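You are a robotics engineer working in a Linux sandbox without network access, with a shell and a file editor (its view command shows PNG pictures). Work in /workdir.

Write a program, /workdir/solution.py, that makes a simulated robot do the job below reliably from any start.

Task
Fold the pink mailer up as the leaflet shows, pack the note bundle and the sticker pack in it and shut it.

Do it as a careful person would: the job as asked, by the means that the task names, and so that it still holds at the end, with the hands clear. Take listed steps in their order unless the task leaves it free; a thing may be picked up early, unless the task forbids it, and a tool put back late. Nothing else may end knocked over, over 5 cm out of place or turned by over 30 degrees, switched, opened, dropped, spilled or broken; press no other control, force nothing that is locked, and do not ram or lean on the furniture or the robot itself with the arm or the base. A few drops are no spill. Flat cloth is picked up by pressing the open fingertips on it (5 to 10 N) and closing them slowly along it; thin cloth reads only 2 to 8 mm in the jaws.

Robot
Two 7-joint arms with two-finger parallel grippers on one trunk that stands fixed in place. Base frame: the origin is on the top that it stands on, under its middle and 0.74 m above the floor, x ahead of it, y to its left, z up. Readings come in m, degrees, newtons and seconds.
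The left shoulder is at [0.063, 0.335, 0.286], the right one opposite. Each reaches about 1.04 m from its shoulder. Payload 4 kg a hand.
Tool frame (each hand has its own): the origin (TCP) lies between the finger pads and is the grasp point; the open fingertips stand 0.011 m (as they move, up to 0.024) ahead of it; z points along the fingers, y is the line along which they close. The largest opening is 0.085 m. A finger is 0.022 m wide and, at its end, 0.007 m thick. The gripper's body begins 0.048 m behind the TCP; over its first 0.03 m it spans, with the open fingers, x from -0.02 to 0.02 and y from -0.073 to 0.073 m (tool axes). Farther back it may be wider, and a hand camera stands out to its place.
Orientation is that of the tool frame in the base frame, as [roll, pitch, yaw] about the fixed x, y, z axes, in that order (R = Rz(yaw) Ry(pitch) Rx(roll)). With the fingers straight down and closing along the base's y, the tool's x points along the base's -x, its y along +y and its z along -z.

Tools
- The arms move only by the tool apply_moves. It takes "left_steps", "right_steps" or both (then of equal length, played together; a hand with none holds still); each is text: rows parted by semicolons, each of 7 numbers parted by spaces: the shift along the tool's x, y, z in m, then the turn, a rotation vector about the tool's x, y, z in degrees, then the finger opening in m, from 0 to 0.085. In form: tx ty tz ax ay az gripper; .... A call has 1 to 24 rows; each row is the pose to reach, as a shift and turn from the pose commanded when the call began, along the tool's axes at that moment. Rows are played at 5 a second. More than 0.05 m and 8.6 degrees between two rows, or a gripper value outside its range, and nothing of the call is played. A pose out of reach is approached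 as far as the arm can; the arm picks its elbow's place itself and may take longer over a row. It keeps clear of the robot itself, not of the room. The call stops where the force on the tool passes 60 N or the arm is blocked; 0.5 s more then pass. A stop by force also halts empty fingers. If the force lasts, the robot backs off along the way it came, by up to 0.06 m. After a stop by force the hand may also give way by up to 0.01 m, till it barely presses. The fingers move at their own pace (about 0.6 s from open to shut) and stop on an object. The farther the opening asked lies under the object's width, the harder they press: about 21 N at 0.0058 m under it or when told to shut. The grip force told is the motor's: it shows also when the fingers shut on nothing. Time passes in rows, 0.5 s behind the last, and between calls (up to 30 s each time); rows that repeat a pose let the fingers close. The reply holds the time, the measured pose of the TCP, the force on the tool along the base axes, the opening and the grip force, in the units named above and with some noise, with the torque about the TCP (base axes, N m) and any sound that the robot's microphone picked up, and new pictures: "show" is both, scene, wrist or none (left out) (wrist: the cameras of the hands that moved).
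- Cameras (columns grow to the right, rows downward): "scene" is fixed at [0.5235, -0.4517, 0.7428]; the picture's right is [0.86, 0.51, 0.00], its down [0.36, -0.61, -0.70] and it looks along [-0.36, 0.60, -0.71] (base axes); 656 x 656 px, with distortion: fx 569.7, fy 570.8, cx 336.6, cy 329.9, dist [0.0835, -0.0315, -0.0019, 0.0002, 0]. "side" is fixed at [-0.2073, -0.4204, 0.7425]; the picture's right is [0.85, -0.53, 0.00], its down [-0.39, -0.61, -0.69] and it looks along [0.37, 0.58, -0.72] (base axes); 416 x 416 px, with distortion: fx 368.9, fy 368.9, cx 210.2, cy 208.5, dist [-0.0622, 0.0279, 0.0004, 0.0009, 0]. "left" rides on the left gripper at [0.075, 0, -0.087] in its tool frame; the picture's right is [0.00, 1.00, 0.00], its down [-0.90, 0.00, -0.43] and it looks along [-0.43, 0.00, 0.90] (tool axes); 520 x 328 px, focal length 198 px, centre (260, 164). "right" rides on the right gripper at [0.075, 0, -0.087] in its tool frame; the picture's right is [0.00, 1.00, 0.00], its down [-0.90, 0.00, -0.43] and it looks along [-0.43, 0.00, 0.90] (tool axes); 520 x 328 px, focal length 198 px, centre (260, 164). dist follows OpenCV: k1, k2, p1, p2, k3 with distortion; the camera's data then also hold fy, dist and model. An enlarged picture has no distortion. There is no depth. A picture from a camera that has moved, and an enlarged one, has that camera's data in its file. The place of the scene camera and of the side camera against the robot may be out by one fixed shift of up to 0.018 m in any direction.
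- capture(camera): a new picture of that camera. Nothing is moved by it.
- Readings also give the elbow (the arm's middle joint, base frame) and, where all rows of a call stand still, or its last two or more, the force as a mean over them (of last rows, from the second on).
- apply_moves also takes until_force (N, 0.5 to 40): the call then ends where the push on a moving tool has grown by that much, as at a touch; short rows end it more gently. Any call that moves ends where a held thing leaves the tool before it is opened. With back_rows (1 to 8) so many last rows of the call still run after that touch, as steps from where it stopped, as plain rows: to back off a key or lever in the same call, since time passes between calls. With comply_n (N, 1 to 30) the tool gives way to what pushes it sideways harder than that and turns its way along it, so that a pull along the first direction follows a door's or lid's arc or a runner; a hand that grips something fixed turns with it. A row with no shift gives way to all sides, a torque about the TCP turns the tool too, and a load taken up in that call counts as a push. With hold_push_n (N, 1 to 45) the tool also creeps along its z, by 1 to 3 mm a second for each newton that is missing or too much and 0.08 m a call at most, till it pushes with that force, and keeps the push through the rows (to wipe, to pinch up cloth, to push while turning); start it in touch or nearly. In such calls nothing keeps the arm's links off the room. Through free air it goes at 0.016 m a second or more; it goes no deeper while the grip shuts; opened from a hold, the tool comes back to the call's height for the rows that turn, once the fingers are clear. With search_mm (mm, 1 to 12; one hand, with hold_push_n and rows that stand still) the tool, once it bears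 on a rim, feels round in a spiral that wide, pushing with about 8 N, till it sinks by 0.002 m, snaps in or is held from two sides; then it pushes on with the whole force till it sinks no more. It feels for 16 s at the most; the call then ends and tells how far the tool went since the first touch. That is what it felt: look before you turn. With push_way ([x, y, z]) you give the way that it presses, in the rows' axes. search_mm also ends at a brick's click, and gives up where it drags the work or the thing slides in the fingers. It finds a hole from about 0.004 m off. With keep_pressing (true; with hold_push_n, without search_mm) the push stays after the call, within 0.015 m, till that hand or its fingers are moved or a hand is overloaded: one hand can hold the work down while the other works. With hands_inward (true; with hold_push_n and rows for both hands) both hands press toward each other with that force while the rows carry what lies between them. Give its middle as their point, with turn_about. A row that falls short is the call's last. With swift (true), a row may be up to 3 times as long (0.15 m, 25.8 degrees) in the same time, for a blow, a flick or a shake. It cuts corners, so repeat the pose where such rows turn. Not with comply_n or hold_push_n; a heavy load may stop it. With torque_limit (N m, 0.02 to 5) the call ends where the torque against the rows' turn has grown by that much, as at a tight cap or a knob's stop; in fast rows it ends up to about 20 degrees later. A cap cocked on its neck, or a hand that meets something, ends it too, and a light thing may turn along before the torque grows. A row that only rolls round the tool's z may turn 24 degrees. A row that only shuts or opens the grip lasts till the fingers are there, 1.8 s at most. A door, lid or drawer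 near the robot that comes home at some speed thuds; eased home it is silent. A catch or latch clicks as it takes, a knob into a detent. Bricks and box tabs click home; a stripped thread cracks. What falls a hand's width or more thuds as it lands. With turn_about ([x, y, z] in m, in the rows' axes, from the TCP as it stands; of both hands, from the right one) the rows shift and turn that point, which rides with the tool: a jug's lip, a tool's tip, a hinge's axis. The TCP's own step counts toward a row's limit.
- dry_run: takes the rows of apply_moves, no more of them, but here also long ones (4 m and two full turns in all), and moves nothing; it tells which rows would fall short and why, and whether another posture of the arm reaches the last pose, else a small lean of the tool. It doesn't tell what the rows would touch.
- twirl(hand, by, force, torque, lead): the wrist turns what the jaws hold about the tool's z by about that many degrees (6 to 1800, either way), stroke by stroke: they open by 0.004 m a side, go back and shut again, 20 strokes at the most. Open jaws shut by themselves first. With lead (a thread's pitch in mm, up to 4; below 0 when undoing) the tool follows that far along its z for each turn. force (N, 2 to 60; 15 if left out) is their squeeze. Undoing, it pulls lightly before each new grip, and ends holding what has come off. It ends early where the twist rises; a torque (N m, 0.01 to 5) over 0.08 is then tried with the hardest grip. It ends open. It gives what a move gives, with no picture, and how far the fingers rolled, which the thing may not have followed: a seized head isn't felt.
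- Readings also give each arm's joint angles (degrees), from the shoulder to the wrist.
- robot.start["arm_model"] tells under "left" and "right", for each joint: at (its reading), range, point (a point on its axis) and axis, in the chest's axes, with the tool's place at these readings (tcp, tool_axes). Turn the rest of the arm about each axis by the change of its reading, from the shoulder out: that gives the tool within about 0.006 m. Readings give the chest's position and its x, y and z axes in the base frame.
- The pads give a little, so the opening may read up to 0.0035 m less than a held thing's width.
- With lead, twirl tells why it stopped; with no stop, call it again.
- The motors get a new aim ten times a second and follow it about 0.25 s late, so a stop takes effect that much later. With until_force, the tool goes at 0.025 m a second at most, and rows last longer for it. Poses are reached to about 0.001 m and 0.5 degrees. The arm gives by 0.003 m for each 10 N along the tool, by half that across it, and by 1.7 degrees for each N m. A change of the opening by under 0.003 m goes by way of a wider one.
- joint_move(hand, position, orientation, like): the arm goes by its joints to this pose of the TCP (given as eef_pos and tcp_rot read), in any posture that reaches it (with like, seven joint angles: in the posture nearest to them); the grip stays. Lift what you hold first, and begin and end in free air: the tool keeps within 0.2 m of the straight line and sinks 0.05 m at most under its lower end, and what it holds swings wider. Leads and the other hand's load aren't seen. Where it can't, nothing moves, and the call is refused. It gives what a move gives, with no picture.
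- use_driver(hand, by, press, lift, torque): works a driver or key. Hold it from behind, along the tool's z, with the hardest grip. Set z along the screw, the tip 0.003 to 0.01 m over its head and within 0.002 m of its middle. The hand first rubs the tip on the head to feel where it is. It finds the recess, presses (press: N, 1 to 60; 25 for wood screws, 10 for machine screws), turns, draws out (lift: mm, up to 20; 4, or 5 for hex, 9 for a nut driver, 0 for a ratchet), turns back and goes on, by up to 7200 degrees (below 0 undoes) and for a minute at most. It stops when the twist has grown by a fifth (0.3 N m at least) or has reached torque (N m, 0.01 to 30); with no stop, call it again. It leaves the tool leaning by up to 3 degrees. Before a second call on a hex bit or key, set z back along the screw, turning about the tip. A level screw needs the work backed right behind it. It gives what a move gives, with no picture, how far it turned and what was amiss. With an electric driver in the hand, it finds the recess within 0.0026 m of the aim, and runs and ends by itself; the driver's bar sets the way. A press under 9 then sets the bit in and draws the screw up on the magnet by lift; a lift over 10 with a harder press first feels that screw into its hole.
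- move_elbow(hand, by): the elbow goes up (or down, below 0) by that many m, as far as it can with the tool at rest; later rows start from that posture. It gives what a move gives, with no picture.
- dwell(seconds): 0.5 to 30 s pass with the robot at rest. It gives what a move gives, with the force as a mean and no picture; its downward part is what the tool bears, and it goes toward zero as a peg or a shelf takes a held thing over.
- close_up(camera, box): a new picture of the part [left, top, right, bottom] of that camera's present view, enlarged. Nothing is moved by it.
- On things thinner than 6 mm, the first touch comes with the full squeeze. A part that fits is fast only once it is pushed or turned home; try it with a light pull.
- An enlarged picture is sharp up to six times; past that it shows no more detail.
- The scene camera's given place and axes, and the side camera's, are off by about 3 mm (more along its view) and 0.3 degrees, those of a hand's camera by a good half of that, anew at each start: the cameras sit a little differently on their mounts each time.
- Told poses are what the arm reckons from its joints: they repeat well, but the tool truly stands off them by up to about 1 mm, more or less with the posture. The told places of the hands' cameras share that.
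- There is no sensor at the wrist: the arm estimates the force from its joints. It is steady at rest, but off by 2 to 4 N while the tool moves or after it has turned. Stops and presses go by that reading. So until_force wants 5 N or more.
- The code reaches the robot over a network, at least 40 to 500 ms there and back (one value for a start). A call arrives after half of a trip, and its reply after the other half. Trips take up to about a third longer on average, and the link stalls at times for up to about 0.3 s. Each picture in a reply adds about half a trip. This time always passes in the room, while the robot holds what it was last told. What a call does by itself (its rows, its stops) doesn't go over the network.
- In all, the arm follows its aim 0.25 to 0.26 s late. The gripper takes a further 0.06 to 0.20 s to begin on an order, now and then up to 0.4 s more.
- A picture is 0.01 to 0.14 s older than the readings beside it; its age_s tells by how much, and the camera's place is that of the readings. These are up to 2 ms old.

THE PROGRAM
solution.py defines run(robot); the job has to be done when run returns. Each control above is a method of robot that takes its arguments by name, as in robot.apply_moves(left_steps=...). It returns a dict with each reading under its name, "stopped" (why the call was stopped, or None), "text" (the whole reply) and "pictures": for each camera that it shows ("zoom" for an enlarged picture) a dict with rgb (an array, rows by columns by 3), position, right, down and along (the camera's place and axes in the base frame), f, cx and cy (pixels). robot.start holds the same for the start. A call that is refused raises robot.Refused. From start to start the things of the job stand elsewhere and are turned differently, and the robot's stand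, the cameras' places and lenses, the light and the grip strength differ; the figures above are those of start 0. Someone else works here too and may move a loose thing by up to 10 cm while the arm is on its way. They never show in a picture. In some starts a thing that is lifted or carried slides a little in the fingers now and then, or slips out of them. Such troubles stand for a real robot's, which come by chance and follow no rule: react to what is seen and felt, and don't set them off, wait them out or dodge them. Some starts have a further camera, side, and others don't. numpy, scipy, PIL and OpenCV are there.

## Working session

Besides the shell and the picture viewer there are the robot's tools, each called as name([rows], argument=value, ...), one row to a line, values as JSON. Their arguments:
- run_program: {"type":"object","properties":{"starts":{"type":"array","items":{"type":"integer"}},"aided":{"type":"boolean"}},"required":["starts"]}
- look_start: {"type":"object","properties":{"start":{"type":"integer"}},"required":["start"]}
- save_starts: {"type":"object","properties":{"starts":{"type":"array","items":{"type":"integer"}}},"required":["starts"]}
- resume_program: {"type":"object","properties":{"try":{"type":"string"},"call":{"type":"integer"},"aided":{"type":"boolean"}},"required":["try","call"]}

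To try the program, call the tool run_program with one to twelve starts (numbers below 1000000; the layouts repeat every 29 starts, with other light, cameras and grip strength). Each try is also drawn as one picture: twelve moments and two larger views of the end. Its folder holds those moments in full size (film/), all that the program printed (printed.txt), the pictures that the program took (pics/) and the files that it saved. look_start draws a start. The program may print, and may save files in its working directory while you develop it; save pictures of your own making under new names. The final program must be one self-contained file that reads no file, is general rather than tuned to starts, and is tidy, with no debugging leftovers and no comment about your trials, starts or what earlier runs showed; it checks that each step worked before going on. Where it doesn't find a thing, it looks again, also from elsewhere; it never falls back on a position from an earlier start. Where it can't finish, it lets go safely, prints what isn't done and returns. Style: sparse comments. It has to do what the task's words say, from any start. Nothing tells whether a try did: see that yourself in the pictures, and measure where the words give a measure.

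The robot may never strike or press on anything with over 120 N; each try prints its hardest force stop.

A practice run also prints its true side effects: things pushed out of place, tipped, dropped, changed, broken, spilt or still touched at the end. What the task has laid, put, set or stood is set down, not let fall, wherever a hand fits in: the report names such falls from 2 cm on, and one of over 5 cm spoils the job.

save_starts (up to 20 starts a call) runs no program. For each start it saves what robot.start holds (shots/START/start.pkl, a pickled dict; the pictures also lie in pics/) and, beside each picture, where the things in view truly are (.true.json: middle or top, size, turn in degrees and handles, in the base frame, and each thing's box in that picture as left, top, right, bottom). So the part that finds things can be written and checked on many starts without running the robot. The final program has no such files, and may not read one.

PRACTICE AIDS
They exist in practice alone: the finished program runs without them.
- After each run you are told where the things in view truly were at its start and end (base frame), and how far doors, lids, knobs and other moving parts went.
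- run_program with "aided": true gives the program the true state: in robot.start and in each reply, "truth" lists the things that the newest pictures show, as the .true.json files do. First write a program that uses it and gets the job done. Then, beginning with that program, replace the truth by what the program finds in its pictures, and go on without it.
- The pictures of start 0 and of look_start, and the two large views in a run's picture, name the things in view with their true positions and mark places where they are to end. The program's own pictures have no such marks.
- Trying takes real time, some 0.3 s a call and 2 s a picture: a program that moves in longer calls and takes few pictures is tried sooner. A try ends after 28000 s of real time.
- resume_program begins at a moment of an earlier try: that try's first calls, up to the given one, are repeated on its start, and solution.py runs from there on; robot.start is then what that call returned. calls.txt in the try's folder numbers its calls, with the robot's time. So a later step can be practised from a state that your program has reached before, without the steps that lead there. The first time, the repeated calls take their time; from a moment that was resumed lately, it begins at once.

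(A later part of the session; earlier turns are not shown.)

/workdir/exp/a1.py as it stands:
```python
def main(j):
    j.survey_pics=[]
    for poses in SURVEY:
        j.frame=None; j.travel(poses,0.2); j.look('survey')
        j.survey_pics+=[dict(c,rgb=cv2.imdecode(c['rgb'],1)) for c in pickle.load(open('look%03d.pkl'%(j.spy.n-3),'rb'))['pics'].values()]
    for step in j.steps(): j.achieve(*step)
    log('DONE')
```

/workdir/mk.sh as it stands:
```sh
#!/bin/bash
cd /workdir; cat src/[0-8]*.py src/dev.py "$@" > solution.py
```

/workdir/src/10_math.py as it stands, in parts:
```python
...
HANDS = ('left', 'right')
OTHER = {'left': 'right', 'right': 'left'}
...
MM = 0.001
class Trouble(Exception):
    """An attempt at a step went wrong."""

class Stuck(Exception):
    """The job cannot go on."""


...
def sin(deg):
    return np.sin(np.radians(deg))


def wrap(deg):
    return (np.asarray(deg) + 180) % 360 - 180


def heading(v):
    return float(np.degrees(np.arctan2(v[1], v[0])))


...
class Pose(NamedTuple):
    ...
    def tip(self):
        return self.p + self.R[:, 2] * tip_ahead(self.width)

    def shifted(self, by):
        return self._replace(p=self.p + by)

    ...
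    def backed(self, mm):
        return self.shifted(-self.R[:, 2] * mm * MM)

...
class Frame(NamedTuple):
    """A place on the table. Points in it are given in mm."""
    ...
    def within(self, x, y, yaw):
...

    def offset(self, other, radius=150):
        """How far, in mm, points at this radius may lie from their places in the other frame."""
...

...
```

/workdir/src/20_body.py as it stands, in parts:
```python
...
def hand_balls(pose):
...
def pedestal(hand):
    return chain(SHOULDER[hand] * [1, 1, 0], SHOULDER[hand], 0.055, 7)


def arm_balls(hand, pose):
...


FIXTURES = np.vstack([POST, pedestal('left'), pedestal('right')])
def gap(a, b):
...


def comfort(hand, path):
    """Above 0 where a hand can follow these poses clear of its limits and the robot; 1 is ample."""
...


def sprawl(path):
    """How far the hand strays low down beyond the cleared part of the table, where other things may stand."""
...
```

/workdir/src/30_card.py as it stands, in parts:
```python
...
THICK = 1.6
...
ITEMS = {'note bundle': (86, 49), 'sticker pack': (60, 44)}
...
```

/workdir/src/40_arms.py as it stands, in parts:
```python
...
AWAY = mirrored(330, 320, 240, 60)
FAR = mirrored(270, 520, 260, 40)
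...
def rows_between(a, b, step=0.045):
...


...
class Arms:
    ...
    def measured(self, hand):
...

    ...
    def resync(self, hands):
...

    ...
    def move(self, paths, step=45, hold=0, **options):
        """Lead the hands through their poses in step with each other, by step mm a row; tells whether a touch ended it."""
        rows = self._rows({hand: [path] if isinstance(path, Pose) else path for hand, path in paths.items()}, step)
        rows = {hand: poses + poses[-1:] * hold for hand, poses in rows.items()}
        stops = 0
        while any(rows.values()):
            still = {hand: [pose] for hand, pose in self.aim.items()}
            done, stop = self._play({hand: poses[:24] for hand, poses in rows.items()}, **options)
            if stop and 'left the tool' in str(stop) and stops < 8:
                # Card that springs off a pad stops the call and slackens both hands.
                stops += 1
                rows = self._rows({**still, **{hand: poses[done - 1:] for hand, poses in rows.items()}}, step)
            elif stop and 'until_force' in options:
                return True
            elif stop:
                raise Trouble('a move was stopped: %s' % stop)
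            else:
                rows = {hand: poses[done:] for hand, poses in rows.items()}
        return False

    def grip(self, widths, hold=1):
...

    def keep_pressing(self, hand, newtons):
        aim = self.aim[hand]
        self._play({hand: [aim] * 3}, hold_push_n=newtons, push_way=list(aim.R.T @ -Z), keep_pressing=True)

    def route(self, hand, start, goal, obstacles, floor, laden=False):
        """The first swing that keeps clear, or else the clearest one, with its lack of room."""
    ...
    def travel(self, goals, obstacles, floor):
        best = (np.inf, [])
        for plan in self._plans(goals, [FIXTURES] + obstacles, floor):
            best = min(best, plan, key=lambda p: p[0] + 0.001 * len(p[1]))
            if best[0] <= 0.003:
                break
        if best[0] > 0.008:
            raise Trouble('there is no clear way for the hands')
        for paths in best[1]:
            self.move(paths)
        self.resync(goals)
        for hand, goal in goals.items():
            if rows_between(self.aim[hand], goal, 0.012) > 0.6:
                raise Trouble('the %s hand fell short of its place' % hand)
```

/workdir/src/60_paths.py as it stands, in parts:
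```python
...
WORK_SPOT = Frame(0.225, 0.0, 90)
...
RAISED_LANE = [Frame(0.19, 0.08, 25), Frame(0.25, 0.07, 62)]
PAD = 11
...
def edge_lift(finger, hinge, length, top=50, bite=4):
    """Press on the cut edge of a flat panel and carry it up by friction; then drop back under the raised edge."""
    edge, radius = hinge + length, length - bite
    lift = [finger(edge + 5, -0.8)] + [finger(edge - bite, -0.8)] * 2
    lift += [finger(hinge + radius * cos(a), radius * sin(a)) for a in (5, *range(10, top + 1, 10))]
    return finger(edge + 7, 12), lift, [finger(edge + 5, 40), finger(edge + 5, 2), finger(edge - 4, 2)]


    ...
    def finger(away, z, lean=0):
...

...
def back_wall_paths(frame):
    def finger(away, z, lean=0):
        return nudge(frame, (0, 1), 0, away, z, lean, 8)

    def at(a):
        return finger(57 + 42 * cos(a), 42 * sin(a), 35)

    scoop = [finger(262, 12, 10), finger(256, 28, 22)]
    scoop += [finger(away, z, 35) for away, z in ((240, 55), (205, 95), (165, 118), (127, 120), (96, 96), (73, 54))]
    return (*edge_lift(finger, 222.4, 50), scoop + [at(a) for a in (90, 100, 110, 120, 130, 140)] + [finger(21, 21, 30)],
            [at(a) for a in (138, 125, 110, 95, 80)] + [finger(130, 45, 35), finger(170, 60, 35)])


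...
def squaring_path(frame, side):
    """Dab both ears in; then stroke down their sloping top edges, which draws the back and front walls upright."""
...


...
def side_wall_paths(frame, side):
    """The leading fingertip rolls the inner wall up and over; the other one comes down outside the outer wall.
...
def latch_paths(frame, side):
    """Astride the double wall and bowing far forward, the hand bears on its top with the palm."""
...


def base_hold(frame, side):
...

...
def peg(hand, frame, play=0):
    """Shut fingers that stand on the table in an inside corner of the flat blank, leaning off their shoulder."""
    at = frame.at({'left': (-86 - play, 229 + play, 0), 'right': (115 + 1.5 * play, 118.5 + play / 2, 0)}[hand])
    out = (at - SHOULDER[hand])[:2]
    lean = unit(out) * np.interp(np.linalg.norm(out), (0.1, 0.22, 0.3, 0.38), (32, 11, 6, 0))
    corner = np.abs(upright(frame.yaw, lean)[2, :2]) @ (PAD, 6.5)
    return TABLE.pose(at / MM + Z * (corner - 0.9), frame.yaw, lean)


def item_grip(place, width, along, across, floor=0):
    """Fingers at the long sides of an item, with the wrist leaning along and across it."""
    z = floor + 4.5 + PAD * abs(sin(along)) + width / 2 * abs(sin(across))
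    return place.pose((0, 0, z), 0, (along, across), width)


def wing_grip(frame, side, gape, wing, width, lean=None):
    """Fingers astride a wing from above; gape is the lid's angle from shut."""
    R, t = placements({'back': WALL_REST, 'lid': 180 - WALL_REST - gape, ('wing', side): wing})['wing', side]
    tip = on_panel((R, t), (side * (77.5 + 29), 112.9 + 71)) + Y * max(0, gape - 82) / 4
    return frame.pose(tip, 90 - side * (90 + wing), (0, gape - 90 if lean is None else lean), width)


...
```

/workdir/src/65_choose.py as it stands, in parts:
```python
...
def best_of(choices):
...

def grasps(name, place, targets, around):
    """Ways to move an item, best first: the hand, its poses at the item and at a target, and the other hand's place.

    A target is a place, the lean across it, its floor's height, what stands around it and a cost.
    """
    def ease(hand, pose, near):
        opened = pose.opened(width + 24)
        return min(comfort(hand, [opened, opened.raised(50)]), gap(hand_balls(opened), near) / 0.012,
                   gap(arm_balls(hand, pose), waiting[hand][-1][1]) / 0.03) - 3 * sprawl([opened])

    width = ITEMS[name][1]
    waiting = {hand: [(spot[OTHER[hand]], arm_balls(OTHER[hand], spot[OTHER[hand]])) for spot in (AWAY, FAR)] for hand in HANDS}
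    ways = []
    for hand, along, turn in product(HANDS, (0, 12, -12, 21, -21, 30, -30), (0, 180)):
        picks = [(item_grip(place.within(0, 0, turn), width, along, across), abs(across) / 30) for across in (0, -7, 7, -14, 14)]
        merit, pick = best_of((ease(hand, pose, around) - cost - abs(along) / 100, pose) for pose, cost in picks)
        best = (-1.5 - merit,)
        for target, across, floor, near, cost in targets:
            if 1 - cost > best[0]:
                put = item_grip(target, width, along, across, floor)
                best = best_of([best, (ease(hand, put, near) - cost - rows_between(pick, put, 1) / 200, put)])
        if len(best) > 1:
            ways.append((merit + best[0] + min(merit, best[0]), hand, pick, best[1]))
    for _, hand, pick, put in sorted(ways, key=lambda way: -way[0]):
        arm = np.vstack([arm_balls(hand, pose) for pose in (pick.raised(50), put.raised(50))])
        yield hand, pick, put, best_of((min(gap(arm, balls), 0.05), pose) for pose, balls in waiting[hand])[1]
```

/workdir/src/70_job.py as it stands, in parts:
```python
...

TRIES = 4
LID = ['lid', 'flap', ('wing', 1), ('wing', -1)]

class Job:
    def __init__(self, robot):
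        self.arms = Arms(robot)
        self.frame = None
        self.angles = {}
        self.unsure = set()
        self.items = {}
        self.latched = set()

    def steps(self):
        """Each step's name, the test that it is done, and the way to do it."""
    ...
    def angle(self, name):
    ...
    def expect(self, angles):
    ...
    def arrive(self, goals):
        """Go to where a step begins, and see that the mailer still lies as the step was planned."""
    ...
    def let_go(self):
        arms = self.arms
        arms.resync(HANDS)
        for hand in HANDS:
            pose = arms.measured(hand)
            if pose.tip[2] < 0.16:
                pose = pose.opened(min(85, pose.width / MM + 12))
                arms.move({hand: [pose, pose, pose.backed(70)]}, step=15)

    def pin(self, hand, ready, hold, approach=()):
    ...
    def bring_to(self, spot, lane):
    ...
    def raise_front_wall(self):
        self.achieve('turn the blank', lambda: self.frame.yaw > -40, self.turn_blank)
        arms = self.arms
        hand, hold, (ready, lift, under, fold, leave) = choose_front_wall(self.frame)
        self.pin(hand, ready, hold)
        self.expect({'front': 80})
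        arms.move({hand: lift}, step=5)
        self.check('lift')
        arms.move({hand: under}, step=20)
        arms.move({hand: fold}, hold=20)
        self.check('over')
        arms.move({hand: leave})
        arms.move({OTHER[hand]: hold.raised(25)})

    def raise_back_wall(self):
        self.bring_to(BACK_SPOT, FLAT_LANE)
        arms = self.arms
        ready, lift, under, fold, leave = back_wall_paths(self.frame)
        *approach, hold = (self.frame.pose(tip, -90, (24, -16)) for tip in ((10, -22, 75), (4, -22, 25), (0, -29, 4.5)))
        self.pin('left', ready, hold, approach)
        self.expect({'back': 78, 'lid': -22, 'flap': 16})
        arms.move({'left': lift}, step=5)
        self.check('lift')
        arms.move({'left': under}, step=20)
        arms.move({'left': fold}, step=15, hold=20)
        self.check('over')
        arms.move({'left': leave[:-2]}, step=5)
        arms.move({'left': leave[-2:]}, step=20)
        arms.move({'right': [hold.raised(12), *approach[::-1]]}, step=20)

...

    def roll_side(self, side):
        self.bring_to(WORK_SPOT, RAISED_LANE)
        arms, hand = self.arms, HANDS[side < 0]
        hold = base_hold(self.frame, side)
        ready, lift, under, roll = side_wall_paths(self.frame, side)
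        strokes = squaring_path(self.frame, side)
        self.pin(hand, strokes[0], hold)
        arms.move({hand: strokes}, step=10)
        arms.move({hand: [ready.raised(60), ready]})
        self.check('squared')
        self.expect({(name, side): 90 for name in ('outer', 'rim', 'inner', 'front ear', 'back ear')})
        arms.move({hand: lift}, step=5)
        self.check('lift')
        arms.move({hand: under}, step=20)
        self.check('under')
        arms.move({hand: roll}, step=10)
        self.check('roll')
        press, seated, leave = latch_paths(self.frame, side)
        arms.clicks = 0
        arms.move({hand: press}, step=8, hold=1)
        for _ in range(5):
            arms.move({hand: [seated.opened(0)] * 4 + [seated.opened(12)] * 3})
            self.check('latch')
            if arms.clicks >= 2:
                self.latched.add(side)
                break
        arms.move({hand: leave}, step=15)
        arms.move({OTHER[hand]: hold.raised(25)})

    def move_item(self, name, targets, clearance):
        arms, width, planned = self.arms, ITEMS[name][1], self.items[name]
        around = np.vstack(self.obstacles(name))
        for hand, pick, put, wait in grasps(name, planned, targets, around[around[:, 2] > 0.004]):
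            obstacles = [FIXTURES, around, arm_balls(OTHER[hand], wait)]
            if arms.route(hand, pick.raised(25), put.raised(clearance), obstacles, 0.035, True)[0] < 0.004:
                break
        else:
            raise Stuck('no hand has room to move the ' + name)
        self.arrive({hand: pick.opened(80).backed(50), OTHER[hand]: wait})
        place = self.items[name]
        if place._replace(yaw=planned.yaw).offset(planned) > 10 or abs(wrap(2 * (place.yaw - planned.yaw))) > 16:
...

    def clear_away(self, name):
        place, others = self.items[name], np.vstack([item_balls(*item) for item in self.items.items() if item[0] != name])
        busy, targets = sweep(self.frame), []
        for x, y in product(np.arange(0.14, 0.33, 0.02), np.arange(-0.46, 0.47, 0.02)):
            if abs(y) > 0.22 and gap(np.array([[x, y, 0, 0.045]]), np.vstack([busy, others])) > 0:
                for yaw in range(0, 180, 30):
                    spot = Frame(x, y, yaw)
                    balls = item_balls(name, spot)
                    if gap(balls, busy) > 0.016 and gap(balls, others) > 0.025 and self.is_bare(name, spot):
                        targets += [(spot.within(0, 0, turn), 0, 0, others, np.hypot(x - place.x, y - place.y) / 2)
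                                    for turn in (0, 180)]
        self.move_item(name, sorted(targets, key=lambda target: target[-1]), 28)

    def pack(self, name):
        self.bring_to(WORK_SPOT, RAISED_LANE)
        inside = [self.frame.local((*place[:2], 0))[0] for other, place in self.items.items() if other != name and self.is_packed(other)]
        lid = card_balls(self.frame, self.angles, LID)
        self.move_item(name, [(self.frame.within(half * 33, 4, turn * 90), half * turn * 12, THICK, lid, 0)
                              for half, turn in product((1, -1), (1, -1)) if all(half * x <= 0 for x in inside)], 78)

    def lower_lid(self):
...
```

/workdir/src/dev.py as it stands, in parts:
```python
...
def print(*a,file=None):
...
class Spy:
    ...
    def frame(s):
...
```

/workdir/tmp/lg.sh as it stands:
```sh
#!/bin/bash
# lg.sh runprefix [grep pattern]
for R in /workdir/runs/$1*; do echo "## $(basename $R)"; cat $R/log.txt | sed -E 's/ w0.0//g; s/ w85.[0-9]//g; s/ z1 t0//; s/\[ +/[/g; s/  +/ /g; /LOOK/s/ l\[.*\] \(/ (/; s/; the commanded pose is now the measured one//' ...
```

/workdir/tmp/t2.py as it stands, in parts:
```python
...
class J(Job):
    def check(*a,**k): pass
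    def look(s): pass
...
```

```bash
cd /workdir && python3 - <<'E'
def sub(p,*pairs):
    s=open(p).read()
    for a,b in zip(pairs[::2],pairs[1::2]):
        assert s.count(a)==1,(p,a,s.count(a)); s=s.replace(a,b)
    open(p,'w').write(s)
def cut(p,a,b,new):
    s=open(p).read(); i=s.index(a); j=s.index(b,i) if b else len(s); open(p,'w').write(s[:i]+new+s[j:])
open('tmp/ed.py','w').write('''def sub(p,*pairs):
    s=open(p).read()
    for a,b in zip(pairs[::2],pairs[1::2]):
        assert s.count(a)==1,(p,a,s.count(a)); s=s.replace(a,b)
    open(p,'w').write(s)
def cut(p,a,b,new):
    s=open(p).read(); i=s.index(a); j=s.index(b,i) if b else len(s); open(p,'w').write(s[:i]+new+s[j:])
''')
sub('src/20_body.py','SHOULDER[hand], 0.055, 7)','SHOULDER[hand], 0.062, 9)')
sub('src/40_arms.py','''            else:
                rows = {hand: poses[done:] for hand, poses in rows.items()}
''','''            elif 'out of reach' in self.reading['text']:
                self.resync(rows)
                raise OutOfReach('a hand fell short of its place')
            else:
                rows = {hand: poses[done:] for hand, poses in rows.items()}
''',"raise Trouble('the %s hand fell short of its place' % hand)","raise OutOfReach('the %s hand fell short of its place' % hand)",
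"raise Trouble('there is no clear way for the hands')","raise OutOfReach('there is no clear way for the hands')")
sub('src/10_math.py','''class Stuck''','''class OutOfReach(Trouble):
    """A hand cannot get to where it is wanted."""


class Stuck''')
sub('src/60_paths.py','[finger(edge + 5, -0.8)] + [finger(edge - bite, -0.8)] * 2','[finger(edge + 5, -1.8)] + [finger(edge - bite, -1.8)] * 3',
'Z * (corner - 0.9)','Z * (corner / 2 - 1.2)')
cut('src/60_paths.py','def item_grip','def wing_grip','''class Grasp(NamedTuple):
    hand: str
    width: float
    pick: Pose
    put: Pose
    wait: Pose


def item_grip(place, width, along, across, floor=0):
    """Fingers at two sides of an item, with the wrist leaning along and across them."""
    z = floor + 4.5 + PAD * abs(sin(along)) + width / 2 * abs(sin(across))
    return place.pose((0, 0, z), 0, (along, across), width)


''')
cut('src/65_choose.py','def grasps',None,'''def grasps(name, place, turns, targets, around):
    """Ways to move an item, best first; the hand may be turned against it by any of turns.

    A target is a place, the lean across it, its floor's height, what stands around it and a cost.
    """
    def ease(hand, pose, near):
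        opened = pose.opened(pose.width / MM + 24)
        return min(comfort(hand, [opened, opened.backed(50)]), gap(hand_balls(opened), near) / 0.012,
                   gap(arm_balls(hand, pose), waiting[hand][-1][1]) / 0.03) - 3 * sprawl([opened])

    waiting = {hand: [(spot[OTHER[hand]], arm_balls(OTHER[hand], spot[OTHER[hand]])) for spot in (AWAY, FAR)] for hand in HANDS}
    ways = []
    for hand, along, turn in product(HANDS, (0, 12, -12, 21, -21, 30, -30), turns):
        width = ITEMS[name][turn % 180 == 0]
        picks = [(item_grip(place.within(0, 0, turn), width, along, across), abs(across) / 30) for across in (0, -7, 7, -14, 14)]
        merit, pick = best_of((ease(hand, pose, around) - cost - abs(along) / 100, pose) for pose, cost in picks)
        best = (-1.0,)
        for target, across, floor, near, cost in targets if merit > -1 and width < 65 else ():
            if 1 - cost > best[0]:
                put = item_grip(target.within(0, 0, turn % 180), width, along, across, floor)
                best = best_of([best, (ease(hand, put, near) - cost - rows_between(pick, put, 1) / 200, put)])
        if len(best) > 1:
            ways.append((merit + best[0] + min(merit, best[0]) - width / 100, hand, width, pick, best[1]))
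    for _, hand, width, pick, put in sorted(ways, key=lambda way: -way[0]):
        arm = np.vstack([arm_balls(hand, pose) for pose in (pick.raised(50), put.raised(50))])
        yield Grasp(hand, width, pick, put, best_of((min(gap(arm, balls), 0.05), pose) for pose, balls in waiting[hand])[1])
''')
p='src/70_job.py'
sub(p,'''        arms.move({hand: fold}, hold=20)
''','''        arms.move({hand: fold})
        arms.wait(CREASE_TIME)
''','''        arms.move({'left': fold}, step=15, hold=20)
''','''        arms.move({'left': fold}, step=15)
        arms.wait(CREASE_TIME)
''','TRIES = 4\n','TRIES = 5\nCREASE_TIME = 14\n',"        self.latched = set()\n","        self.latched = set()\n        self.spurned = []\n",
'''        arms.resync(HANDS)
        for hand in HANDS:
''','''        arms.resync(HANDS)
        if arms.laden and arms.measured(arms.laden).width > 0.038:
            pose = arms.aim[arms.laden]
            arms.move({arms.laden: pose.raised(8 - pose.tip[2] / MM)}, step=8, until_force=10)
        arms.laden = None
        for hand in HANDS:
''')
sub('src/40_arms.py','''    def keep_pressing''','''    def wait(self, seconds):
        self.reading = self.robot.dwell(seconds=seconds)

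    def keep_pressing''')
sub('src/60_paths.py','[finger(21, 21, 30)]','[finger(20, 19.5, 30)]')
cut(p,'    def roll_side','    def clear_away','''    def roll_side(self, side):
        self.bring_to(WORK_SPOT, RAISED_LANE)
        arms, hand = self.arms, HANDS[side < 0]
        hold = base_hold(self.frame, side)
        ready, lift, under, roll, _ = side_wall_paths(self.frame, side)
        strokes = squaring_path(self.frame, side)
        raised = self.angle(('outer', side)) > 30
        self.pin(hand, roll[2] if raised else strokes[0], hold)
        arms.keep_pressing(OTHER[hand], 25)
        if not raised:
            arms.move({hand: strokes}, step=10)
            self.check('squared')
            if self.angle(('inner', side)) + self.angle(('outer', side)) < 15:
                arms.move({hand: [ready.raised(60), ready]})
                self.expect({('inner', side): 28})
                arms.move({hand: lift}, step=5)
                self.check('lift')
            arms.move({hand: under[0].raised(30)}, step=20)
            self.look()
            if self.angle(('inner', side)) + self.angle(('outer', side)) < 15:
                raise Trouble('its edge did not come up')
        _, _, under, roll, over = side_wall_paths(self.frame, side)
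        self.expect({(name, side): 90 for name in ('outer', 'rim', 'inner', 'front ear', 'back ear')})
        arms.move({hand: roll[2:] if raised else under + roll}, step=10)
        arms.move({hand: over}, step=6)
        self.check('roll')
        press, seated, leave = latch_paths(self.frame, side)
        arms.clicks = 0
        arms.move({hand: press[0]}, hold=1)
        arms.move({hand: press[1]}, step=5, hold=1)
        for _ in range(14):
            arms.move({hand: [seated.opened(0)] * 4 + [seated.opened(12)] * 3})
            self.check('latch')
            if arms.clicks >= 2:
                break
        arms.move({hand: leave}, step=15)
        if arms.clicks >= 2:
            self.latched.add(side)
        arms.resync([OTHER[hand]])
        arms.move({OTHER[hand]: hold.raised(25)})

    def choose_grasp(self, name, turns, targets, clearance):
        around = np.vstack(self.obstacles(name))
        for grasp in grasps(name, self.items[name], turns, targets, around[around[:, 2] > 0.004]):
            obstacles = [FIXTURES, around, arm_balls(OTHER[grasp.hand], grasp.wait)]
            if (all(rows_between(grasp.pick, pose, 0.02) > 1 for pose in self.spurned) and self.arms.route(
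                    grasp.hand, grasp.pick.raised(25), grasp.put.raised(clearance), obstacles, 0.035, True)[0] < 0.004):
                return grasp

    def move_item(self, name, grasp, clearance):
        def check_hold():
            if abs(arms.measured(hand).width / MM - width) > 4.5:
                raise Trouble('it is not in the fingers')

        arms, planned = self.arms, self.items[name]
        hand, width, pick, put, wait = grasp
        try:
            self.arrive({hand: pick.opened(80).backed(50), OTHER[hand]: wait})
            place = self.items[name]
            if place._replace(yaw=planned.yaw).offset(planned) > 10 or abs(wrap(2 * (place.yaw - planned.yaw))) > 16:
                raise Trouble('it has moved')
            pick = pick.shifted((place.x - planned.x, place.y - planned.y, 0))
            arms.move({hand: [pick.opened(width + 24).backed(25), pick.opened(width + 20)]}, step=10)
        except OutOfReach:
            self.spurned.append(grasp.pick)
            raise
        arms.grip({hand: width - 14}, hold=2)
        self.check('gripped')
        check_hold()
        arms.laden = hand
        arms.move({hand: pick.opened(width - 14).raised(25)}, step=8)
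        check_hold()
        self.travel({hand: put.opened(width - 14).raised(clearance)}, but=name)
        self.check('carried')
        check_hold()
        if arms.move({hand: put.opened(width - 14).raised(-1)}, step=5, until_force=12):
            if arms.aim[hand].p[2] - put.p[2] > 0.012:
                arms.move({hand: put.opened(width - 14).raised(clearance)}, step=10)
                self.travel({hand: pick.opened(width - 14).raised(25)}, but=name)
                raise Trouble('it met something on the way down')
        self.check('down')
        arms.laden = None
        arms.grip({hand: width + 7}, hold=2)
        self.items[name] = Frame(*put.tip[:2], heading(put.R[:, 0]) + 90 * (width != ITEMS[name][1]))
        arms.move({hand: put.opened(width + 7).backed(clearance + 10)}, step=12)

''')
sub(p,'''        self.move_item(name, sorted(targets, key=lambda target: target[-1]), 28)
''','''        grasp = self.choose_grasp(name, (0, 90, 180, 270), sorted(targets, key=lambda target: target[-1]), 28)
        if not grasp:
            raise Stuck('no hand has room to move the ' + name)
        self.move_item(name, grasp, 28)
''','''        self.move_item(name, [(self.frame.within(half * 33, 4, turn * 90), half * turn * 12, THICK, lid, 0)
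                              for half, turn in product((1, -1), (1, -1)) if all(half * x <= 0 for x in inside)], 78)
''','''        targets = [(self.frame.within(half * 33, 4, turn * 90), half * turn * 12, THICK, lid, 0)
                   for half, turn in product((1, -1), (1, -1)) if all(half * x <= 0 for x in inside)]
        grasp = self.choose_grasp(name, (0, 180), targets, 78)
        if grasp:
            self.move_item(name, grasp, 78)
        else:
            self.clear_away(name)
''')
sub('src/40_arms.py',"if stop and 'left the tool' in str(stop) and stops < 8:","if stop and 'left the tool' in str(stop) and stops < 8 and not self.laden:")
E
cat tmp/t2.py; cat tmp/fake.py | head -40
```

```text
exec(open('/workdir/tmp/fake.py').read())
EDGE={n:(x,y,y-0.89) for n,(x,y) in {0:(.35,.5),1:(.34,.39),2:(.35,.5),4:(.40,.48),5:(.35,.48),6:(.39,.48),7:(.35,.48),9:(.35,.5),10:(.40,.44),12:(.34,.39),14:(.35,.48),15:(.35,.48),17:(.34,.39),18:(.35,.49),19:(.35,.49),20:(.39,.49),21:(.35,.49),22:(.34,.39),23:(.39,.49),24:(.32,.39),25:(.34,.39),26:(.35,.5),27:(.30,.39),28:(.34,.39),3:(.41,.38),8:(.41,.53),11:(.41,.39),13:(.41,.38),16:(.41,.38)}.items()}
class J(Job):
    def check(*a,**k): pass
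    def look(s): pass
    def is_bare(s,name,spot):
        l,w=ITEMS[name]; p=spot.at([(a*(l/2+15),b*(w/2+35),0) for a in(1,-1) for b in (1,-1)])
        xe,y1,y0=EDGE[n]; return (p[:,0]<xe).all() and (p[:,1]<y1).all() and (p[:,1]>y0).all()
    def side_is_locked(s,side): return s.angle(('outer',side))>80
    def pin(s,*a):
        try: super().pin(*a)
        except Trouble as e:
            if 'holding' not in str(e): raise
    def achieve(s,what,done,act):
        if done(): return
        act(); s.inspect(); s.o.append(s.r.report(''.join(w[0] for w in what.split() if w!='the')))
        if not done(): s.o.append('NOT DONE')
cg=grasps
def grasps(name,place,*a):
    for r in cg(name,place,*a):
        h,pk,put,w=r
        j.o.append('[%s %s %.1f %s %.1f %s]'%(name[0],h[0],comfort(h,[pk.opened(73)]),np.round(rot(Z,-place.yaw)[:2,:2]@azimuth_and_lean(pk.R)[1]).astype(int),comfort(h,[put]),np.round(put.tip[:2],2))); yield r
om=Arms.measured
Arms.measured=lambda s,h: om(s,h)._replace(width=max(0.002,om(s,h).width))
for n in map(int,sys.argv[1:]) if sys.argv[1:] else range(29):
    r=Fake(n); j=J(r); j.r=r; T=things(n); F=lambda t:Frame(*t['centre'][:2],t['yaw']); j.frame=F(T['pink mailer']); j.rev=j.frame.yaw<0; j.items={k:F(T[k]) for k in ITEMS}; j.o=[]; t0=time.time()
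    j.inspect(); r.reset()
    try:
        for what,done,act in j.steps():
            if not sys.argv[1:] and what.split()[0] in ('fold','lock','lower','tuck'):
                j.frame=WORK_SPOT; j.angles={k:90 for k in PANELS if k not in LID}; j.angles.update(back=87,lid=-21,flap=16); continue
            j.achieve(what,done,act)
    except (Trouble,Stuck) as e: j.o.append('!!!! '+what+': '+str(e))
    print(n,*[x for x in j.o if sys.argv[1:] or not x.startswith('rbw')],'%.1fs'%(time.time()-t0))
# kinematic stand-in for the robot, to check planning code offline
import glob,os,sys,pickle,json,time
os.chdir('/workdir/tmp')
for f in sorted(glob.glob('/workdir/src/[0-8]*.py')): exec(compile(open(f).read(),f,'exec'))
def things(n):
    T={}
    for f in glob.glob(f'/workdir/shots/{n}/pics/*.true.json'):
        for t in json.load(open(f))['things']: T[t['name']]=t
    return T
class Fake:
    class Refused(Exception): pass
    def __init__(s,n):
        s.start=pickle.load(open(f'/workdir/shots/{n}/start.pkl','rb')); s.t=0; s.pose=Arms(s).aim; s.reset()
    def reset(s): s.m=dict(margin=99,j7=0,fix=1,hands=1,sprawl=0,low=1)
    def apply_moves(s,**kw):
        rows={}
        for h in HANDS:
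            if h+'_steps' in kw:
                p,R,_=s.pose[h]; A=np.array([[float(v) for v in r.split()] for r in kw[h+'_steps'].split(';')]); assert len(A)<=24
                rows[h]=[Pose(p+R@a[:3],R@Rotation.from_rotvec(a[3:6],degrees=True).as_matrix(),a[6]) for a in A]
        for i in range(len(A)):
            for h in rows:
                assert rows_between(s.pose[h],rows[h][i],0.048)<1.04
                s.pose[h]=q=rows[h][i]; _,r,m=posture(h,q); M=s.m
                M['margin']=min(M['margin'],m); M['fix']=min(M['fix'],gap(hand_balls(q),FIXTURES)); M['sprawl']=max(M['sprawl'],sprawl([q]))
                if s.t>8: M['j7']=max(M['j7'],abs(r))
            s.m['hands']=min(s.m['hands'],gap(arm_balls('left',s.pose['left']),arm_balls('right',s.pose['right'])))
        s.t+=len(A)*0.2+0.7
        r=dict(stopped=None,text='',time_s=s.t)
        for h in HANDS:
            q=s.pose[h]; r.update({h+'_eef_pos':q.p,h+'_tcp_rot':Rotation.from_matrix(q.R).as_euler('xyz',degrees=True),h+'_width':q.width,h+'_wrist_force':[0,0,0],h+'_joint angles':[0]*6+[posture(h,q)[1]]})
        return r
    def report(s,tag):
        M=s.m; o='%s t%.0f m%.0f j%.0f f%.0f h%.0f s%.0f |'%(tag,s.t,M['margin'],M['j7'],M['fix']*1e3,M['hands']*1e3,M['sprawl']*1e3); s.reset(); return o
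```

```bash
cd /workdir && python3 - <<'E'
exec(open('tmp/ed.py').read())
cut('tmp/t2.py','cg=grasps','om=Arms','''def mi(s,name,g,c):
    s.o.append('[%s%d %s %.1f %.1f %s]'%(name[0],g.width,g.hand[0],comfort(g.hand,[g.pick.opened(73)]),comfort(g.hand,[g.put]),np.round(g.put.tip[:2]*100).astype(int))); global WID; WID=g.width*MM; Job.move_item(s,name,g,c); WID=0.002
J.move_item=mi; WID=0.002
''')
sub('tmp/t2.py','max(0.002,om','max(WID,om',"print(n,*[x for x in j.o if sys.argv[1:] or not x.startswith('rbw')]","print(n,*[x for x in j.o if sys.argv[1:] or x[0] in '[!N']")
sub('tmp/fake.py',"        return r\n","        s.last=r; return r\n    def dwell(s,seconds): return s.last\n")
E
time python3 tmp/t2.py
```

```text
0 [s44 r 1.0 1.0 [22 38]] [n49 l 1.0 1.0 [22 -3]] [s44 r 1.0 1.0 [22  3]] 9.9s
1 [s60 r 0.8 1.0 [ 26 -40]] [n49 l 1.0 1.0 [22  3]] [s44 r 1.0 1.0 [22 -3]] 5.1s
2 [n49 l 1.0 1.0 [ 24 -28]] [s60 r 1.0 1.0 [22 38]] [n49 l 1.0 1.0 [22  3]] [s44 r 1.0 1.0 [22 -3]] 10.0s
3 [n49 r 1.0 1.0 [ 28 -30]] [s44 l 1.0 0.9 [ 18 -34]] [n49 l 1.0 1.0 [22  3]] [s44 l 0.9 1.0 [22 -3]] 20.3s
4 [s44 r 1.0 1.0 [32 36]] [n49 l 1.0 1.0 [22  3]] [s44 l 1.0 1.0 [22 -3]] 8.5s
5 [s44 r 1.0 1.0 [22 38]] [n49 l 0.9 1.0 [22  3]] [s44 r 1.0 1.0 [22 -3]] 9.6s
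6 [n49 l 1.0 1.0 [ 22 -28]] [n49 l 1.0 1.0 [22  3]] [s44 r 1.0 1.0 [22 -3]] 5.4s
7 [n49 l 1.0 1.0 [ 22 -30]] [n49 l 1.0 1.0 [22  3]] [s44 r 1.0 1.0 [22 -3]] 5.8s
8 [n49 r 1.0 1.0 [32 36]] [s44 l 1.0 1.0 [ 24 -28]] [n49 l 1.0 1.0 [22  3]] [s44 l 1.0 1.0 [22 -3]] 14.5s
9 [s60 r 0.9 1.0 [22 38]] [n49 l 1.0 1.0 [22  3]] [s44 r 1.0 1.0 [22 -3]] 7.6s
10 [s44 r 1.0 1.0 [32 36]] [n49 l 1.0 1.0 [22  3]] [s44 l 1.0 1.0 [22 -3]] 7.0s
11 [n49 l 1.0 1.0 [ 28 -26]] [n49 l 1.0 1.0 [22  3]] [s44 r 1.0 1.0 [22 -3]] 6.6s
12 [s44 r 1.0 1.0 [ 28 -34]] [n49 l 1.0 1.0 [22 -3]] [s44 r 1.0 1.0 [22  3]] 5.9s
13 [n49 r 0.3 1.0 [ 32 -36]] [n49 l 1.0 1.0 [22 -3]] [s44 l 1.0 1.0 [22  3]] 5.1s
14 [n49 l 1.0 1.0 [ 18 -28]] [s60 r 1.0 1.0 [22 38]] [n49 l 1.0 1.0 [22 -3]] [s44 l 1.0 1.0 [22  3]] 11.3s
15 [s44 r 1.0 1.0 [22 38]] [n49 l 1.0 1.0 [22  3]] [s44 r 1.0 1.0 [22 -3]] 7.2s
16 [n49 r 1.0 1.0 [ 32 -34]] [n49 l 1.0 1.0 [22 -3]] [s44 l 1.0 1.0 [22  3]] 5.4s
17 [s44 r 1.0 1.0 [ 28 -26]] [n49 l 1.0 1.0 [22 -3]] [s44 l 1.0 1.0 [22  3]] 6.4s
18 [n49 l 1.0 1.0 [ 18 -28]] [s44 l 1.0 1.0 [26 40]] [n49 l 1.0 1.0 [22 -3]] [s44 l 1.0 1.0 [22  3]] 9.4s
19 [n49 l 0.8 1.0 [ 22 -30]] [n49 l 1.0 1.0 [22  3]] [s44 r 1.0 1.0 [22 -3]] 4.5s
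20 [n49 l 1.0 1.0 [22 -3]] [s44 r 1.0 1.0 [22  3]] 1.6s
21 [s60 r 1.0 1.0 [22 38]] [n49 l 1.0 1.0 [22  3]] [s44 r 1.0 1.0 [22 -3]] 7.7s
22 [s60 r 1.0 0.9 [ 16 -26]] [n49 l 1.0 1.0 [22  3]] [s44 l -0.1 1.0 [22 -3]] 9.6s
23 [n49 l 1.0 1.0 [ 22 -30]] [n49 l 1.0 1.0 [22  3]] [s44 l 1.0 1.0 [22 -3]] 6.6s
24 [s44 r 0.8 1.0 [ 22 -42]] [n49 l 1.0 1.0 [22  3]] [s44 r 1.0 1.0 [22 -3]] 6.4s
25 [n49 l 0.0 1.0 [ 20 -34]] [s60 r 1.0 1.0 [ 28 -26]] [n49 l 1.0 1.0 [22 -3]] [s44 l 1.0 1.0 [22  3]] 8.9s
26 [n49 l 1.0 1.0 [ 22 -28]] [n49 l 1.0 1.0 [22  3]] [s44 l 0.9 1.0 [22 -3]] 5.6s
27 [s44 r 1.0 0.9 [ 16 -26]] [n49 l 1.0 1.0 [22 -3]] [s44 l 1.0 1.0 [22  3]] 3.3s
28 [s60 r 1.0 1.0 [ 28 -26]] [n49 l 1.0 1.0 [22  3]] [s44 l 1.0 1.0 [22 -3]] 5.5s
real	3m41.515s
user	3m24.418s
sys	0m15.265s
```

```bash
cd /workdir && ./mk.sh exp/a1.py
```

```text
(no output)
```

run_program(starts=[30,42,58,51], aided=true)

```text
start 30: the program ran to its end; ended at 212 s after 86 calls; force stops 0; side effects: none; picture: runs/043_start30/film.png
truly, at the start (base frame, m): pink mailer middle [0.19, -0.013, 0.001], turned 107.0 degrees; note bundle middle [0.194, -0.315, 0.009], turned -5.0 degrees; pink mailer inside top [0.186, -0.014, 0.002], turned 107.0 degrees; sticker pack middle [0.049, 0.224, 0.009], turned 14.0 degrees; pink mailer front wall middle [0.27, 0.011, 0.001], turned to 0.0 degrees (shut 90.0, open 0.0); pink mailer right front ear middle [0.238, 0.115, 0.001], turned to -0.0 degrees (shut 90.0, open 0.0); pink mailer left front ear middle [0.3, -0.092, 0.001], turned to -0.0 degrees (shut 90.0, open 0.0); pink mailer left inner wall middle [0.24, -0.181, 0.001], turned to 0.0 degrees (shut 90.0, open 0.0); pink mailer left wall top middle [0.231, -0.152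, 0.001], turned to 0.0 degrees (shut 90.0, open 0.0); pink mailer right outer wall middle [0.157, 0.097, 0.001], turned to -0.0 degrees (shut 90.0, open 0.0); pink mailer left outer wall middle [0.223, -0.122, 0.001], turned to -0.0 degrees (shut 90.0, open 0.0); pink mailer right wall top middle [0.148, 0.126, 0.001], turned to 0.0 degrees (shut 90.0, open 0.0); pink mailer right inner wall middle [0.139, 0.155, 0.001], turned to 0.0 degrees (shut 90.0, open 0.0); slotted wall middle [0.222, -0.545, 0.044], turned 90.0 degrees
truly, at the end (base frame, m): pink mailer middle [0.195, 0.042, 0.001], turned -12.0 degrees; note bundle middle [0.194, -0.315, 0.009], turned -5.0 degrees; pink mailer inside top [0.196, 0.046, 0.002], turned -12.0 degrees; sticker pack middle [0.28, -0.26, 0.009], turned 119.0 degrees; pink mailer tuck flap middle [0.206, 0.094, 0.136], turned to -44.7 degrees (shut 90.0, open 0.0); pink mailer right lid wing middle [0.305, 0.111, 0.075], turned to -40.1 degrees (shut 90.0, open 0.0); pink mailer lid middle [0.211, 0.119, 0.065], turned to 104.7 degrees (shut 90.0, open 0.0); pink mailer left lid wing middle [0.121, 0.148, 0.075], turned to -40.1 degrees (shut 90.0, open 0.0); pink mailer right front ear middle [0.288, -0.043, 0.027], turned to -9.0 degrees (shut 90.0, open 0.0); pink mailer right back ear middle [0.318, 0.1, 0.01], turned to 0.0 degrees (shut 90.0, open 0.0); pink mailer back wall middle [0.212, 0.123, 0.011], turned to 19.6 degrees (shut 90.0, open 0.0); pink mailer front wall middle [0.183, -0.018, 0.029], turned to 79.2 degrees (shut 90.0, open 0.0); pink mailer right outer wall middle [0.308, 0.019, 0.001], turned to 0.0 degrees (shut 90.0, open 0.0); pink mailer right wall top middle [0.338, 0.013, 0.001], turned to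 -0.0 degrees (shut 90.0, open 0.0); pink mailer left back ear middle [0.106, 0.143, 0.01], turned to 0.1 degrees (shut 90.0, open 0.0); pink mailer right inner wall middle [0.368, 0.007, 0.001], turned to -0.0 degrees (shut 90.0, open 0.0)
truly, parts that move: pink mailer front wall turns from 90 (shut) to 0 (open) degrees: 0 at the start, 0 to 146.9 on the way, 79.2 at the end; pink mailer right front ear turns from 90 (shut) to 0 (open) degrees: -0 at the start, -21.9 to -0 on the way, -9 at the end; pink mailer left front ear turns from 90 (shut) to 0 (open) degrees: -0 at the start, -45.4 to -0 on the way, -18.2 at the end; pink mailer left inner wall turns from 90 (shut) to 0 (open) degrees: 0 at the start, 0 to 0 on the way, -0 at the end; pink mailer left wall top turns from 90 (shut) to 0 (open) degrees: 0 at the start, 0 to 0 on the way, -0 at the end; pink mailer right outer wall turns from 90 (shut) to 0 (open) degrees: -0 at the start, -0 to 0.1 on the way, 0 at the end; pink mailer left outer wall turns from 90 (shut) to 0 (open) degrees: -0 at the start, -0 to 0.2 on the way, 0 at the end; pink mailer right wall top turns from 90 (shut) to 0 (open) degrees: 0 at the start, 0 to 0 on the way, -0 at the end

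start 42: the program ran to its end; ended at 423 s after 171 calls; force stops 0; side effects: none; picture: runs/043_start42/film.png
truly, at the start (base frame, m): pink mailer middle [0.131, -0.135, 0.001], turned -101.0 degrees; note bundle middle [0.171, 0.278, 0.009], turned -125.0 degrees; pink mailer inside top [0.134, -0.136, 0.002], turned -101.0 degrees; sticker pack middle [0.217, -0.363, 0.009], turned 57.0 degrees; leaflet middle [0.515, -0.098, 0.133], turned -90.0 degrees; pink mailer left lid wing middle [0.316, -0.071, 0.001], turned to 0.0 degrees (shut 90.0, open 0.0); pink mailer tuck flap middle [0.374, -0.183, 0.001], turned to -0.0 degrees (shut 90.0, open 0.0); pink mailer lid middle [0.295, -0.168, 0.001], turned to -0.0 degrees (shut 90.0, open 0.0); pink mailer right lid wing middle [0.278, -0.265, 0.001], turned to 0.0 degrees (shut 90.0, open 0.0); pink mailer left back ear middle [0.233, -0.045, 0.001], turned to 0.0 degrees (shut 90.0, open 0.0)
truly, at the end (base frame, m): pink mailer middle [0.19, 0.049, 0.001], turned -16.0 degrees; note bundle middle [0.32, 0.361, 0.009], turned -60.0 degrees; pink mailer inside top [0.191, 0.053, 0.002], turned -16.0 degrees; sticker pack middle [0.217, -0.363, 0.009], turned 57.0 degrees; pink mailer tuck flap middle [0.204, 0.1, 0.135], turned to -46.7 degrees (shut 90.0, open 0.0); pink mailer right lid wing middle [0.304, 0.11, 0.074], turned to -41.2 degrees (shut 90.0, open 0.0); pink mailer lid middle [0.211, 0.125, 0.065], turned to 105.3 degrees (shut 90.0, open 0.0); pink mailer left lid wing middle [0.124, 0.16, 0.074], turned to -41.2 degrees (shut 90.0, open 0.0); pink mailer right back ear middle [0.316, 0.098, 0.01], turned to 0.1 degrees (shut 90.0, open 0.0); pink mailer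 back wall middle [0.212, 0.129, 0.01], turned to 19.2 degrees (shut 90.0, open 0.0); pink mailer right front ear middle [0.277, -0.038, 0.028], turned to -0.6 degrees (shut 90.0, open 0.0); pink mailer right outer wall middle [0.3, 0.018, 0.001], turned to 0.0 degrees (shut 90.0, open 0.0); pink mailer front wall middle [0.173, -0.009, 0.029], turned to 80.8 degrees (shut 90.0, open 0.0); pink mailer right wall top middle [0.33, 0.01, 0.001], turned to -0.0 degrees (shut 90.0, open 0.0); leaflet middle [0.515, -0.098, 0.133], turned -90.0 degrees; pink mailer left back ear middle [0.108, 0.157, 0.01], turned to 0.2 degrees (shut 90.0, open 0.0)
truly, parts that move: pink mailer left lid wing turns from 90 (shut) to 0 (open) degrees: 0 at the start, -72.5 to 0.2 on the way, -41.2 at the end; pink mailer tuck flap turns from 90 (shut) to 0 (open) degrees: -0 at the start, -92.9 to 48.7 on the way, -46.7 at the end; pink mailer lid turns from 90 (shut) to 0 (open) degrees: -0 at the start, -0 to 166.2 on the way, 105.3 at the end; pink mailer right lid wing turns from 90 (shut) to 0 (open) degrees: 0 at the start, -72.5 to 0.1 on the way, -41.2 at the end; pink mailer left back ear turns from 90 (shut) to 0 (open) degrees: 0 at the start, 0 to 0.3 on the way, 0.2 at the end; pink mailer back wall turns from 90 (shut) to 0 (open) degrees: -0 at the start, -0 to 49.3 on the way, 19.2 at the end; pink mailer right back ear turns from 90 (shut) to 0 (open) degrees: 0 at the start, 0 to 0.2 on the way, 0.1 at the end; pink mailer right outer wall turns from 90 (shut) to 0 (open) degrees: -0 at the start, -0 to 0.1 on the way, 0 at the end

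start 58: the program ran to its end; ended at 354 s after 156 calls; force stops 0; side effects: none; picture: runs/043_start58/film.png
truly, at the start (base frame, m): pink mailer middle [0.162, 0.111, 0.001], turned 115.0 degrees; note bundle middle [0.01, -0.187, 0.009], turned 61.0 degrees; pink mailer inside top [0.159, 0.109, 0.002], turned 115.0 degrees; sticker pack middle [0.242, 0.372, 0.009], turned 120.0 degrees; pink mailer left front ear middle [0.284, 0.049, 0.001], turned to -0.0 degrees (shut 90.0, open 0.0); pink mailer left wall top middle [0.225, -0.02, 0.001], turned to 0.0 degrees (shut 90.0, open 0.0); pink mailer left inner wall middle [0.238, -0.048, 0.001], turned to 0.0 degrees (shut 90.0, open 0.0); pink mailer left outer wall middle [0.211, 0.008, 0.001], turned to -0.0 degrees (shut 90.0, open 0.0); pink mailer front wall middle [0.238, 0.147, 0.001], turned to 0.0 degrees (shut 90.0, open 0.0); pink mailer left back ear middle [0.134, -0.022, 0.001], turned to 0.0 degrees (shut 90.0, open 0.0); pink mailer right front ear middle [0.191, 0.244, 0.001], turned to -0.0 degrees (shut 90.0, open 0.0); pink mailer back wall middle [0.086, 0.075, 0.001], turned to -0.0 degrees (shut 90.0, open 0.0)
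truly, at the end (base frame, m): pink mailer middle [0.225, 0.0, 0.001], turned 91.0 degrees; note bundle middle [0.01, -0.187, 0.009], turned 61.0 degrees; pink mailer inside top [0.221, 0.0, 0.002], turned 91.0 degrees; sticker pack middle [0.22, 0.381, 0.009], turned 120.0 degrees; pink mailer right inner wall middle [0.223, 0.094, 0.059], turned to 71.5 degrees (shut 90.0, open 0.0); pink mailer left lid wing middle [0.133, -0.101, 0.105], turned to 0.1 degrees (shut 90.0, open 0.0); pink mailer right wall top middle [0.223, 0.121, 0.048], turned to 40.2 degrees (shut 90.0, open 0.0); pink mailer left front ear middle [0.261, -0.091, 0.029], turned to 70.0 degrees (shut 90.0, open 0.0); pink mailer right lid wing middle [0.129, 0.097, 0.105], turned to 0.1 degrees (shut 90.0, open 0.0); pink mailer right front ear middle [0.256, 0.085, 0.029], turned to 88.0 degrees (shut 90.0, open 0.0); pink mailer left back ear middle [0.192, -0.084, 0.031], turned to 89.4 degrees (shut 90.0, open 0.0); pink mailer left wall top middle [0.228, -0.145, 0.001], turned to -0.0 degrees (shut 90.0, open 0.0); pink mailer left inner wall middle [0.228, -0.176, 0.001], turned to -0.0 degrees (shut 90.0, open 0.0); pink mailer right outer wall middle [0.223, 0.104, 0.024], turned to 51.6 degrees (shut 90.0, open 0.0); pink mailer left outer wall middle [0.227, -0.115, 0.001], turned to 0.1 degrees (shut 90.0, open 0.0); pink mailer right back ear middle [0.189, 0.084, 0.031], turned to 86.7 degrees (shut 90.0, open 0.0)
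truly, parts that move: pink mailer left front ear turns from 90 (shut) to 0 (open) degrees: -0 at the start, -44.2 to 155.1 on the way, 70 at the end; pink mailer left wall top turns from 90 (shut) to 0 (open) degrees: 0 at the start, 0 to 0 on the way, -0 at the end; pink mailer left inner wall turns from 90 (shut) to 0 (open) degrees: 0 at the start, 0 to 0 on the way, -0 at the end; pink mailer left outer wall turns from 90 (shut) to 0 (open) degrees: -0 at the start, -0 to 0.4 on the way, 0.1 at the end; pink mailer front wall turns from 90 (shut) to 0 (open) degrees: 0 at the start, 0 to 145.5 on the way, 86.9 at the end; pink mailer left back ear turns from 90 (shut) to 0 (open) degrees: 0 at the start, -25.8 to 155.6 on the way, 89.4 at the end; pink mailer right front ear turns from 90 (shut) to 0 (open) degrees: -0 at the start, -17.8 to 155.3 on the way, 88 at the end; pink mailer back wall turns from 90 (shut) to 0 (open) degrees: -0 at the start, -0.4 to 148.2 on the way, 82.8 at the end

start 51: the program ran to its end; ended at 149 s after 64 calls; force stops 0; side effects: none; picture: runs/043_start51/film.png
truly, at the start (base frame, m): pink mailer middle [0.207, -0.016, 0.001], turned 104.0 degrees; note bundle middle [0.267, -0.304, 0.009], turned 13.0 degrees; pink mailer inside top [0.203, -0.017, 0.002], turned 104.0 degrees; sticker pack middle [0.04, 0.203, 0.009], turned -133.0 degrees; pink mailer front wall middle [0.288, 0.004, 0.001], turned to 0.0 degrees (shut 90.0, open 0.0); pink mailer right front ear middle [0.261, 0.109, 0.001], turned to -0.0 degrees (shut 90.0, open 0.0); pink mailer left front ear middle [0.313, -0.101, 0.001], turned to -0.0 degrees (shut 90.0, open 0.0); slotted wall middle [0.222, -0.545, 0.044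], turned 90.0 degrees; pink mailer left inner wall middle [0.249, -0.187, 0.001], turned to 0.0 degrees (shut 90.0, open 0.0); pink mailer left wall top middle [0.242, -0.157, 0.001], turned to 0.0 degrees (shut 90.0, open 0.0)
truly, at the end (base frame, m): pink mailer middle [0.195, 0.041, 0.001], turned -11.0 degrees; note bundle middle [0.267, -0.304, 0.009], turned 13.0 degrees; pink mailer inside top [0.195, 0.045, 0.002], turned -11.0 degrees; sticker pack middle [0.28, -0.4, 0.009], turned 1.0 degrees; pink mailer right front ear middle [0.288, -0.042, 0.027], turned to -9.5 degrees (shut 90.0, open 0.0); pink mailer right lid wing middle [0.324, 0.189, 0.001], turned to 0.2 degrees (shut 90.0, open 0.0); pink mailer right back ear middle [0.316, 0.102, 0.001], turned to 0.2 degrees (shut 90.0, open 0.0); pink mailer back wall middle [0.211, 0.124, 0.001], turned to -0.0 degrees (shut 90.0, open 0.0); pink mailer lid middle [0.227, 0.206, 0.001], turned to -0.0 degrees (shut 90.0, open 0.0); pink mailer front wall middle [0.183, -0.018, 0.029], turned to 81.7 degrees (shut 90.0, open 0.0); pink mailer right outer wall middle [0.307, 0.019, 0.001], turned to -0.0 degrees (shut 90.0, open 0.0); pink mailer tuck flap middle [0.242, 0.285, 0.001], turned to 0.0 degrees (shut 90.0, open 0.0); pink mailer right wall top middle [0.337, 0.013, 0.001], turned to 0.0 degrees (shut 90.0, open 0.0); pink mailer right inner wall middle [0.367, 0.008, 0.001], turned to 0.0 degrees (shut 90.0, open 0.0); pink mailer left lid wing middle [0.13, 0.226, 0.001], turned to 0.2 degrees (shut 90.0, open 0.0); pink mailer left back ear middle [0.104, 0.143, 0.001], turned to 0.2 degrees (shut 90.0, open 0.0)
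truly, parts that move: pink mailer front wall turns from 90 (shut) to 0 (open) degrees: 0 at the start, 0 to 147.1 on the way, 81.7 at the end; pink mailer right front ear turns from 90 (shut) to 0 (open) degrees: -0 at the start, -22.6 to -0 on the way, -9.5 at the end; pink mailer left front ear turns from 90 (shut) to 0 (open) degrees: -0 at the start, -43.7 to -0 on the way, -18.4 at the end; pink mailer left inner wall turns from 90 (shut) to 0 (open) degrees: 0 at the start, 0 to 0 on the way, 0 at the end; pink mailer left wall top turns from 90 (shut) to 0 (open) degrees: 0 at the start, 0 to 0 on the way, 0 at the end; pink mailer left outer wall turns from 90 (shut) to 0 (open) degrees: -0 at the start, -0 to 0.2 on the way, 0 at the end; pink mailer right inner wall turns from 90 (shut) to 0 (open) degrees: 0 at the start, 0 to 0 on the way, 0 at the end; pink mailer right wall top turns from 90 (shut) to 0 (open) degrees: 0 at the start, 0 to 0 on the way, 0 at the end
```

```bash
cd /workdir; W=200 tmp/lg.sh 043 'While|Stuck|DONE|Error|click'
```

```text
## 043_start30
While trying to raise the back wall: a hand fell short of its place.
## 043_start42
While trying to clear the note bundle out of the way: it has moved.
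 raise Stuck('could not ' + what)
<run_path>.Stuck: could not raise the back wall
## 043_start51
While trying to raise the back wall: the holding finger met something else than the card.
## 043_start58
```

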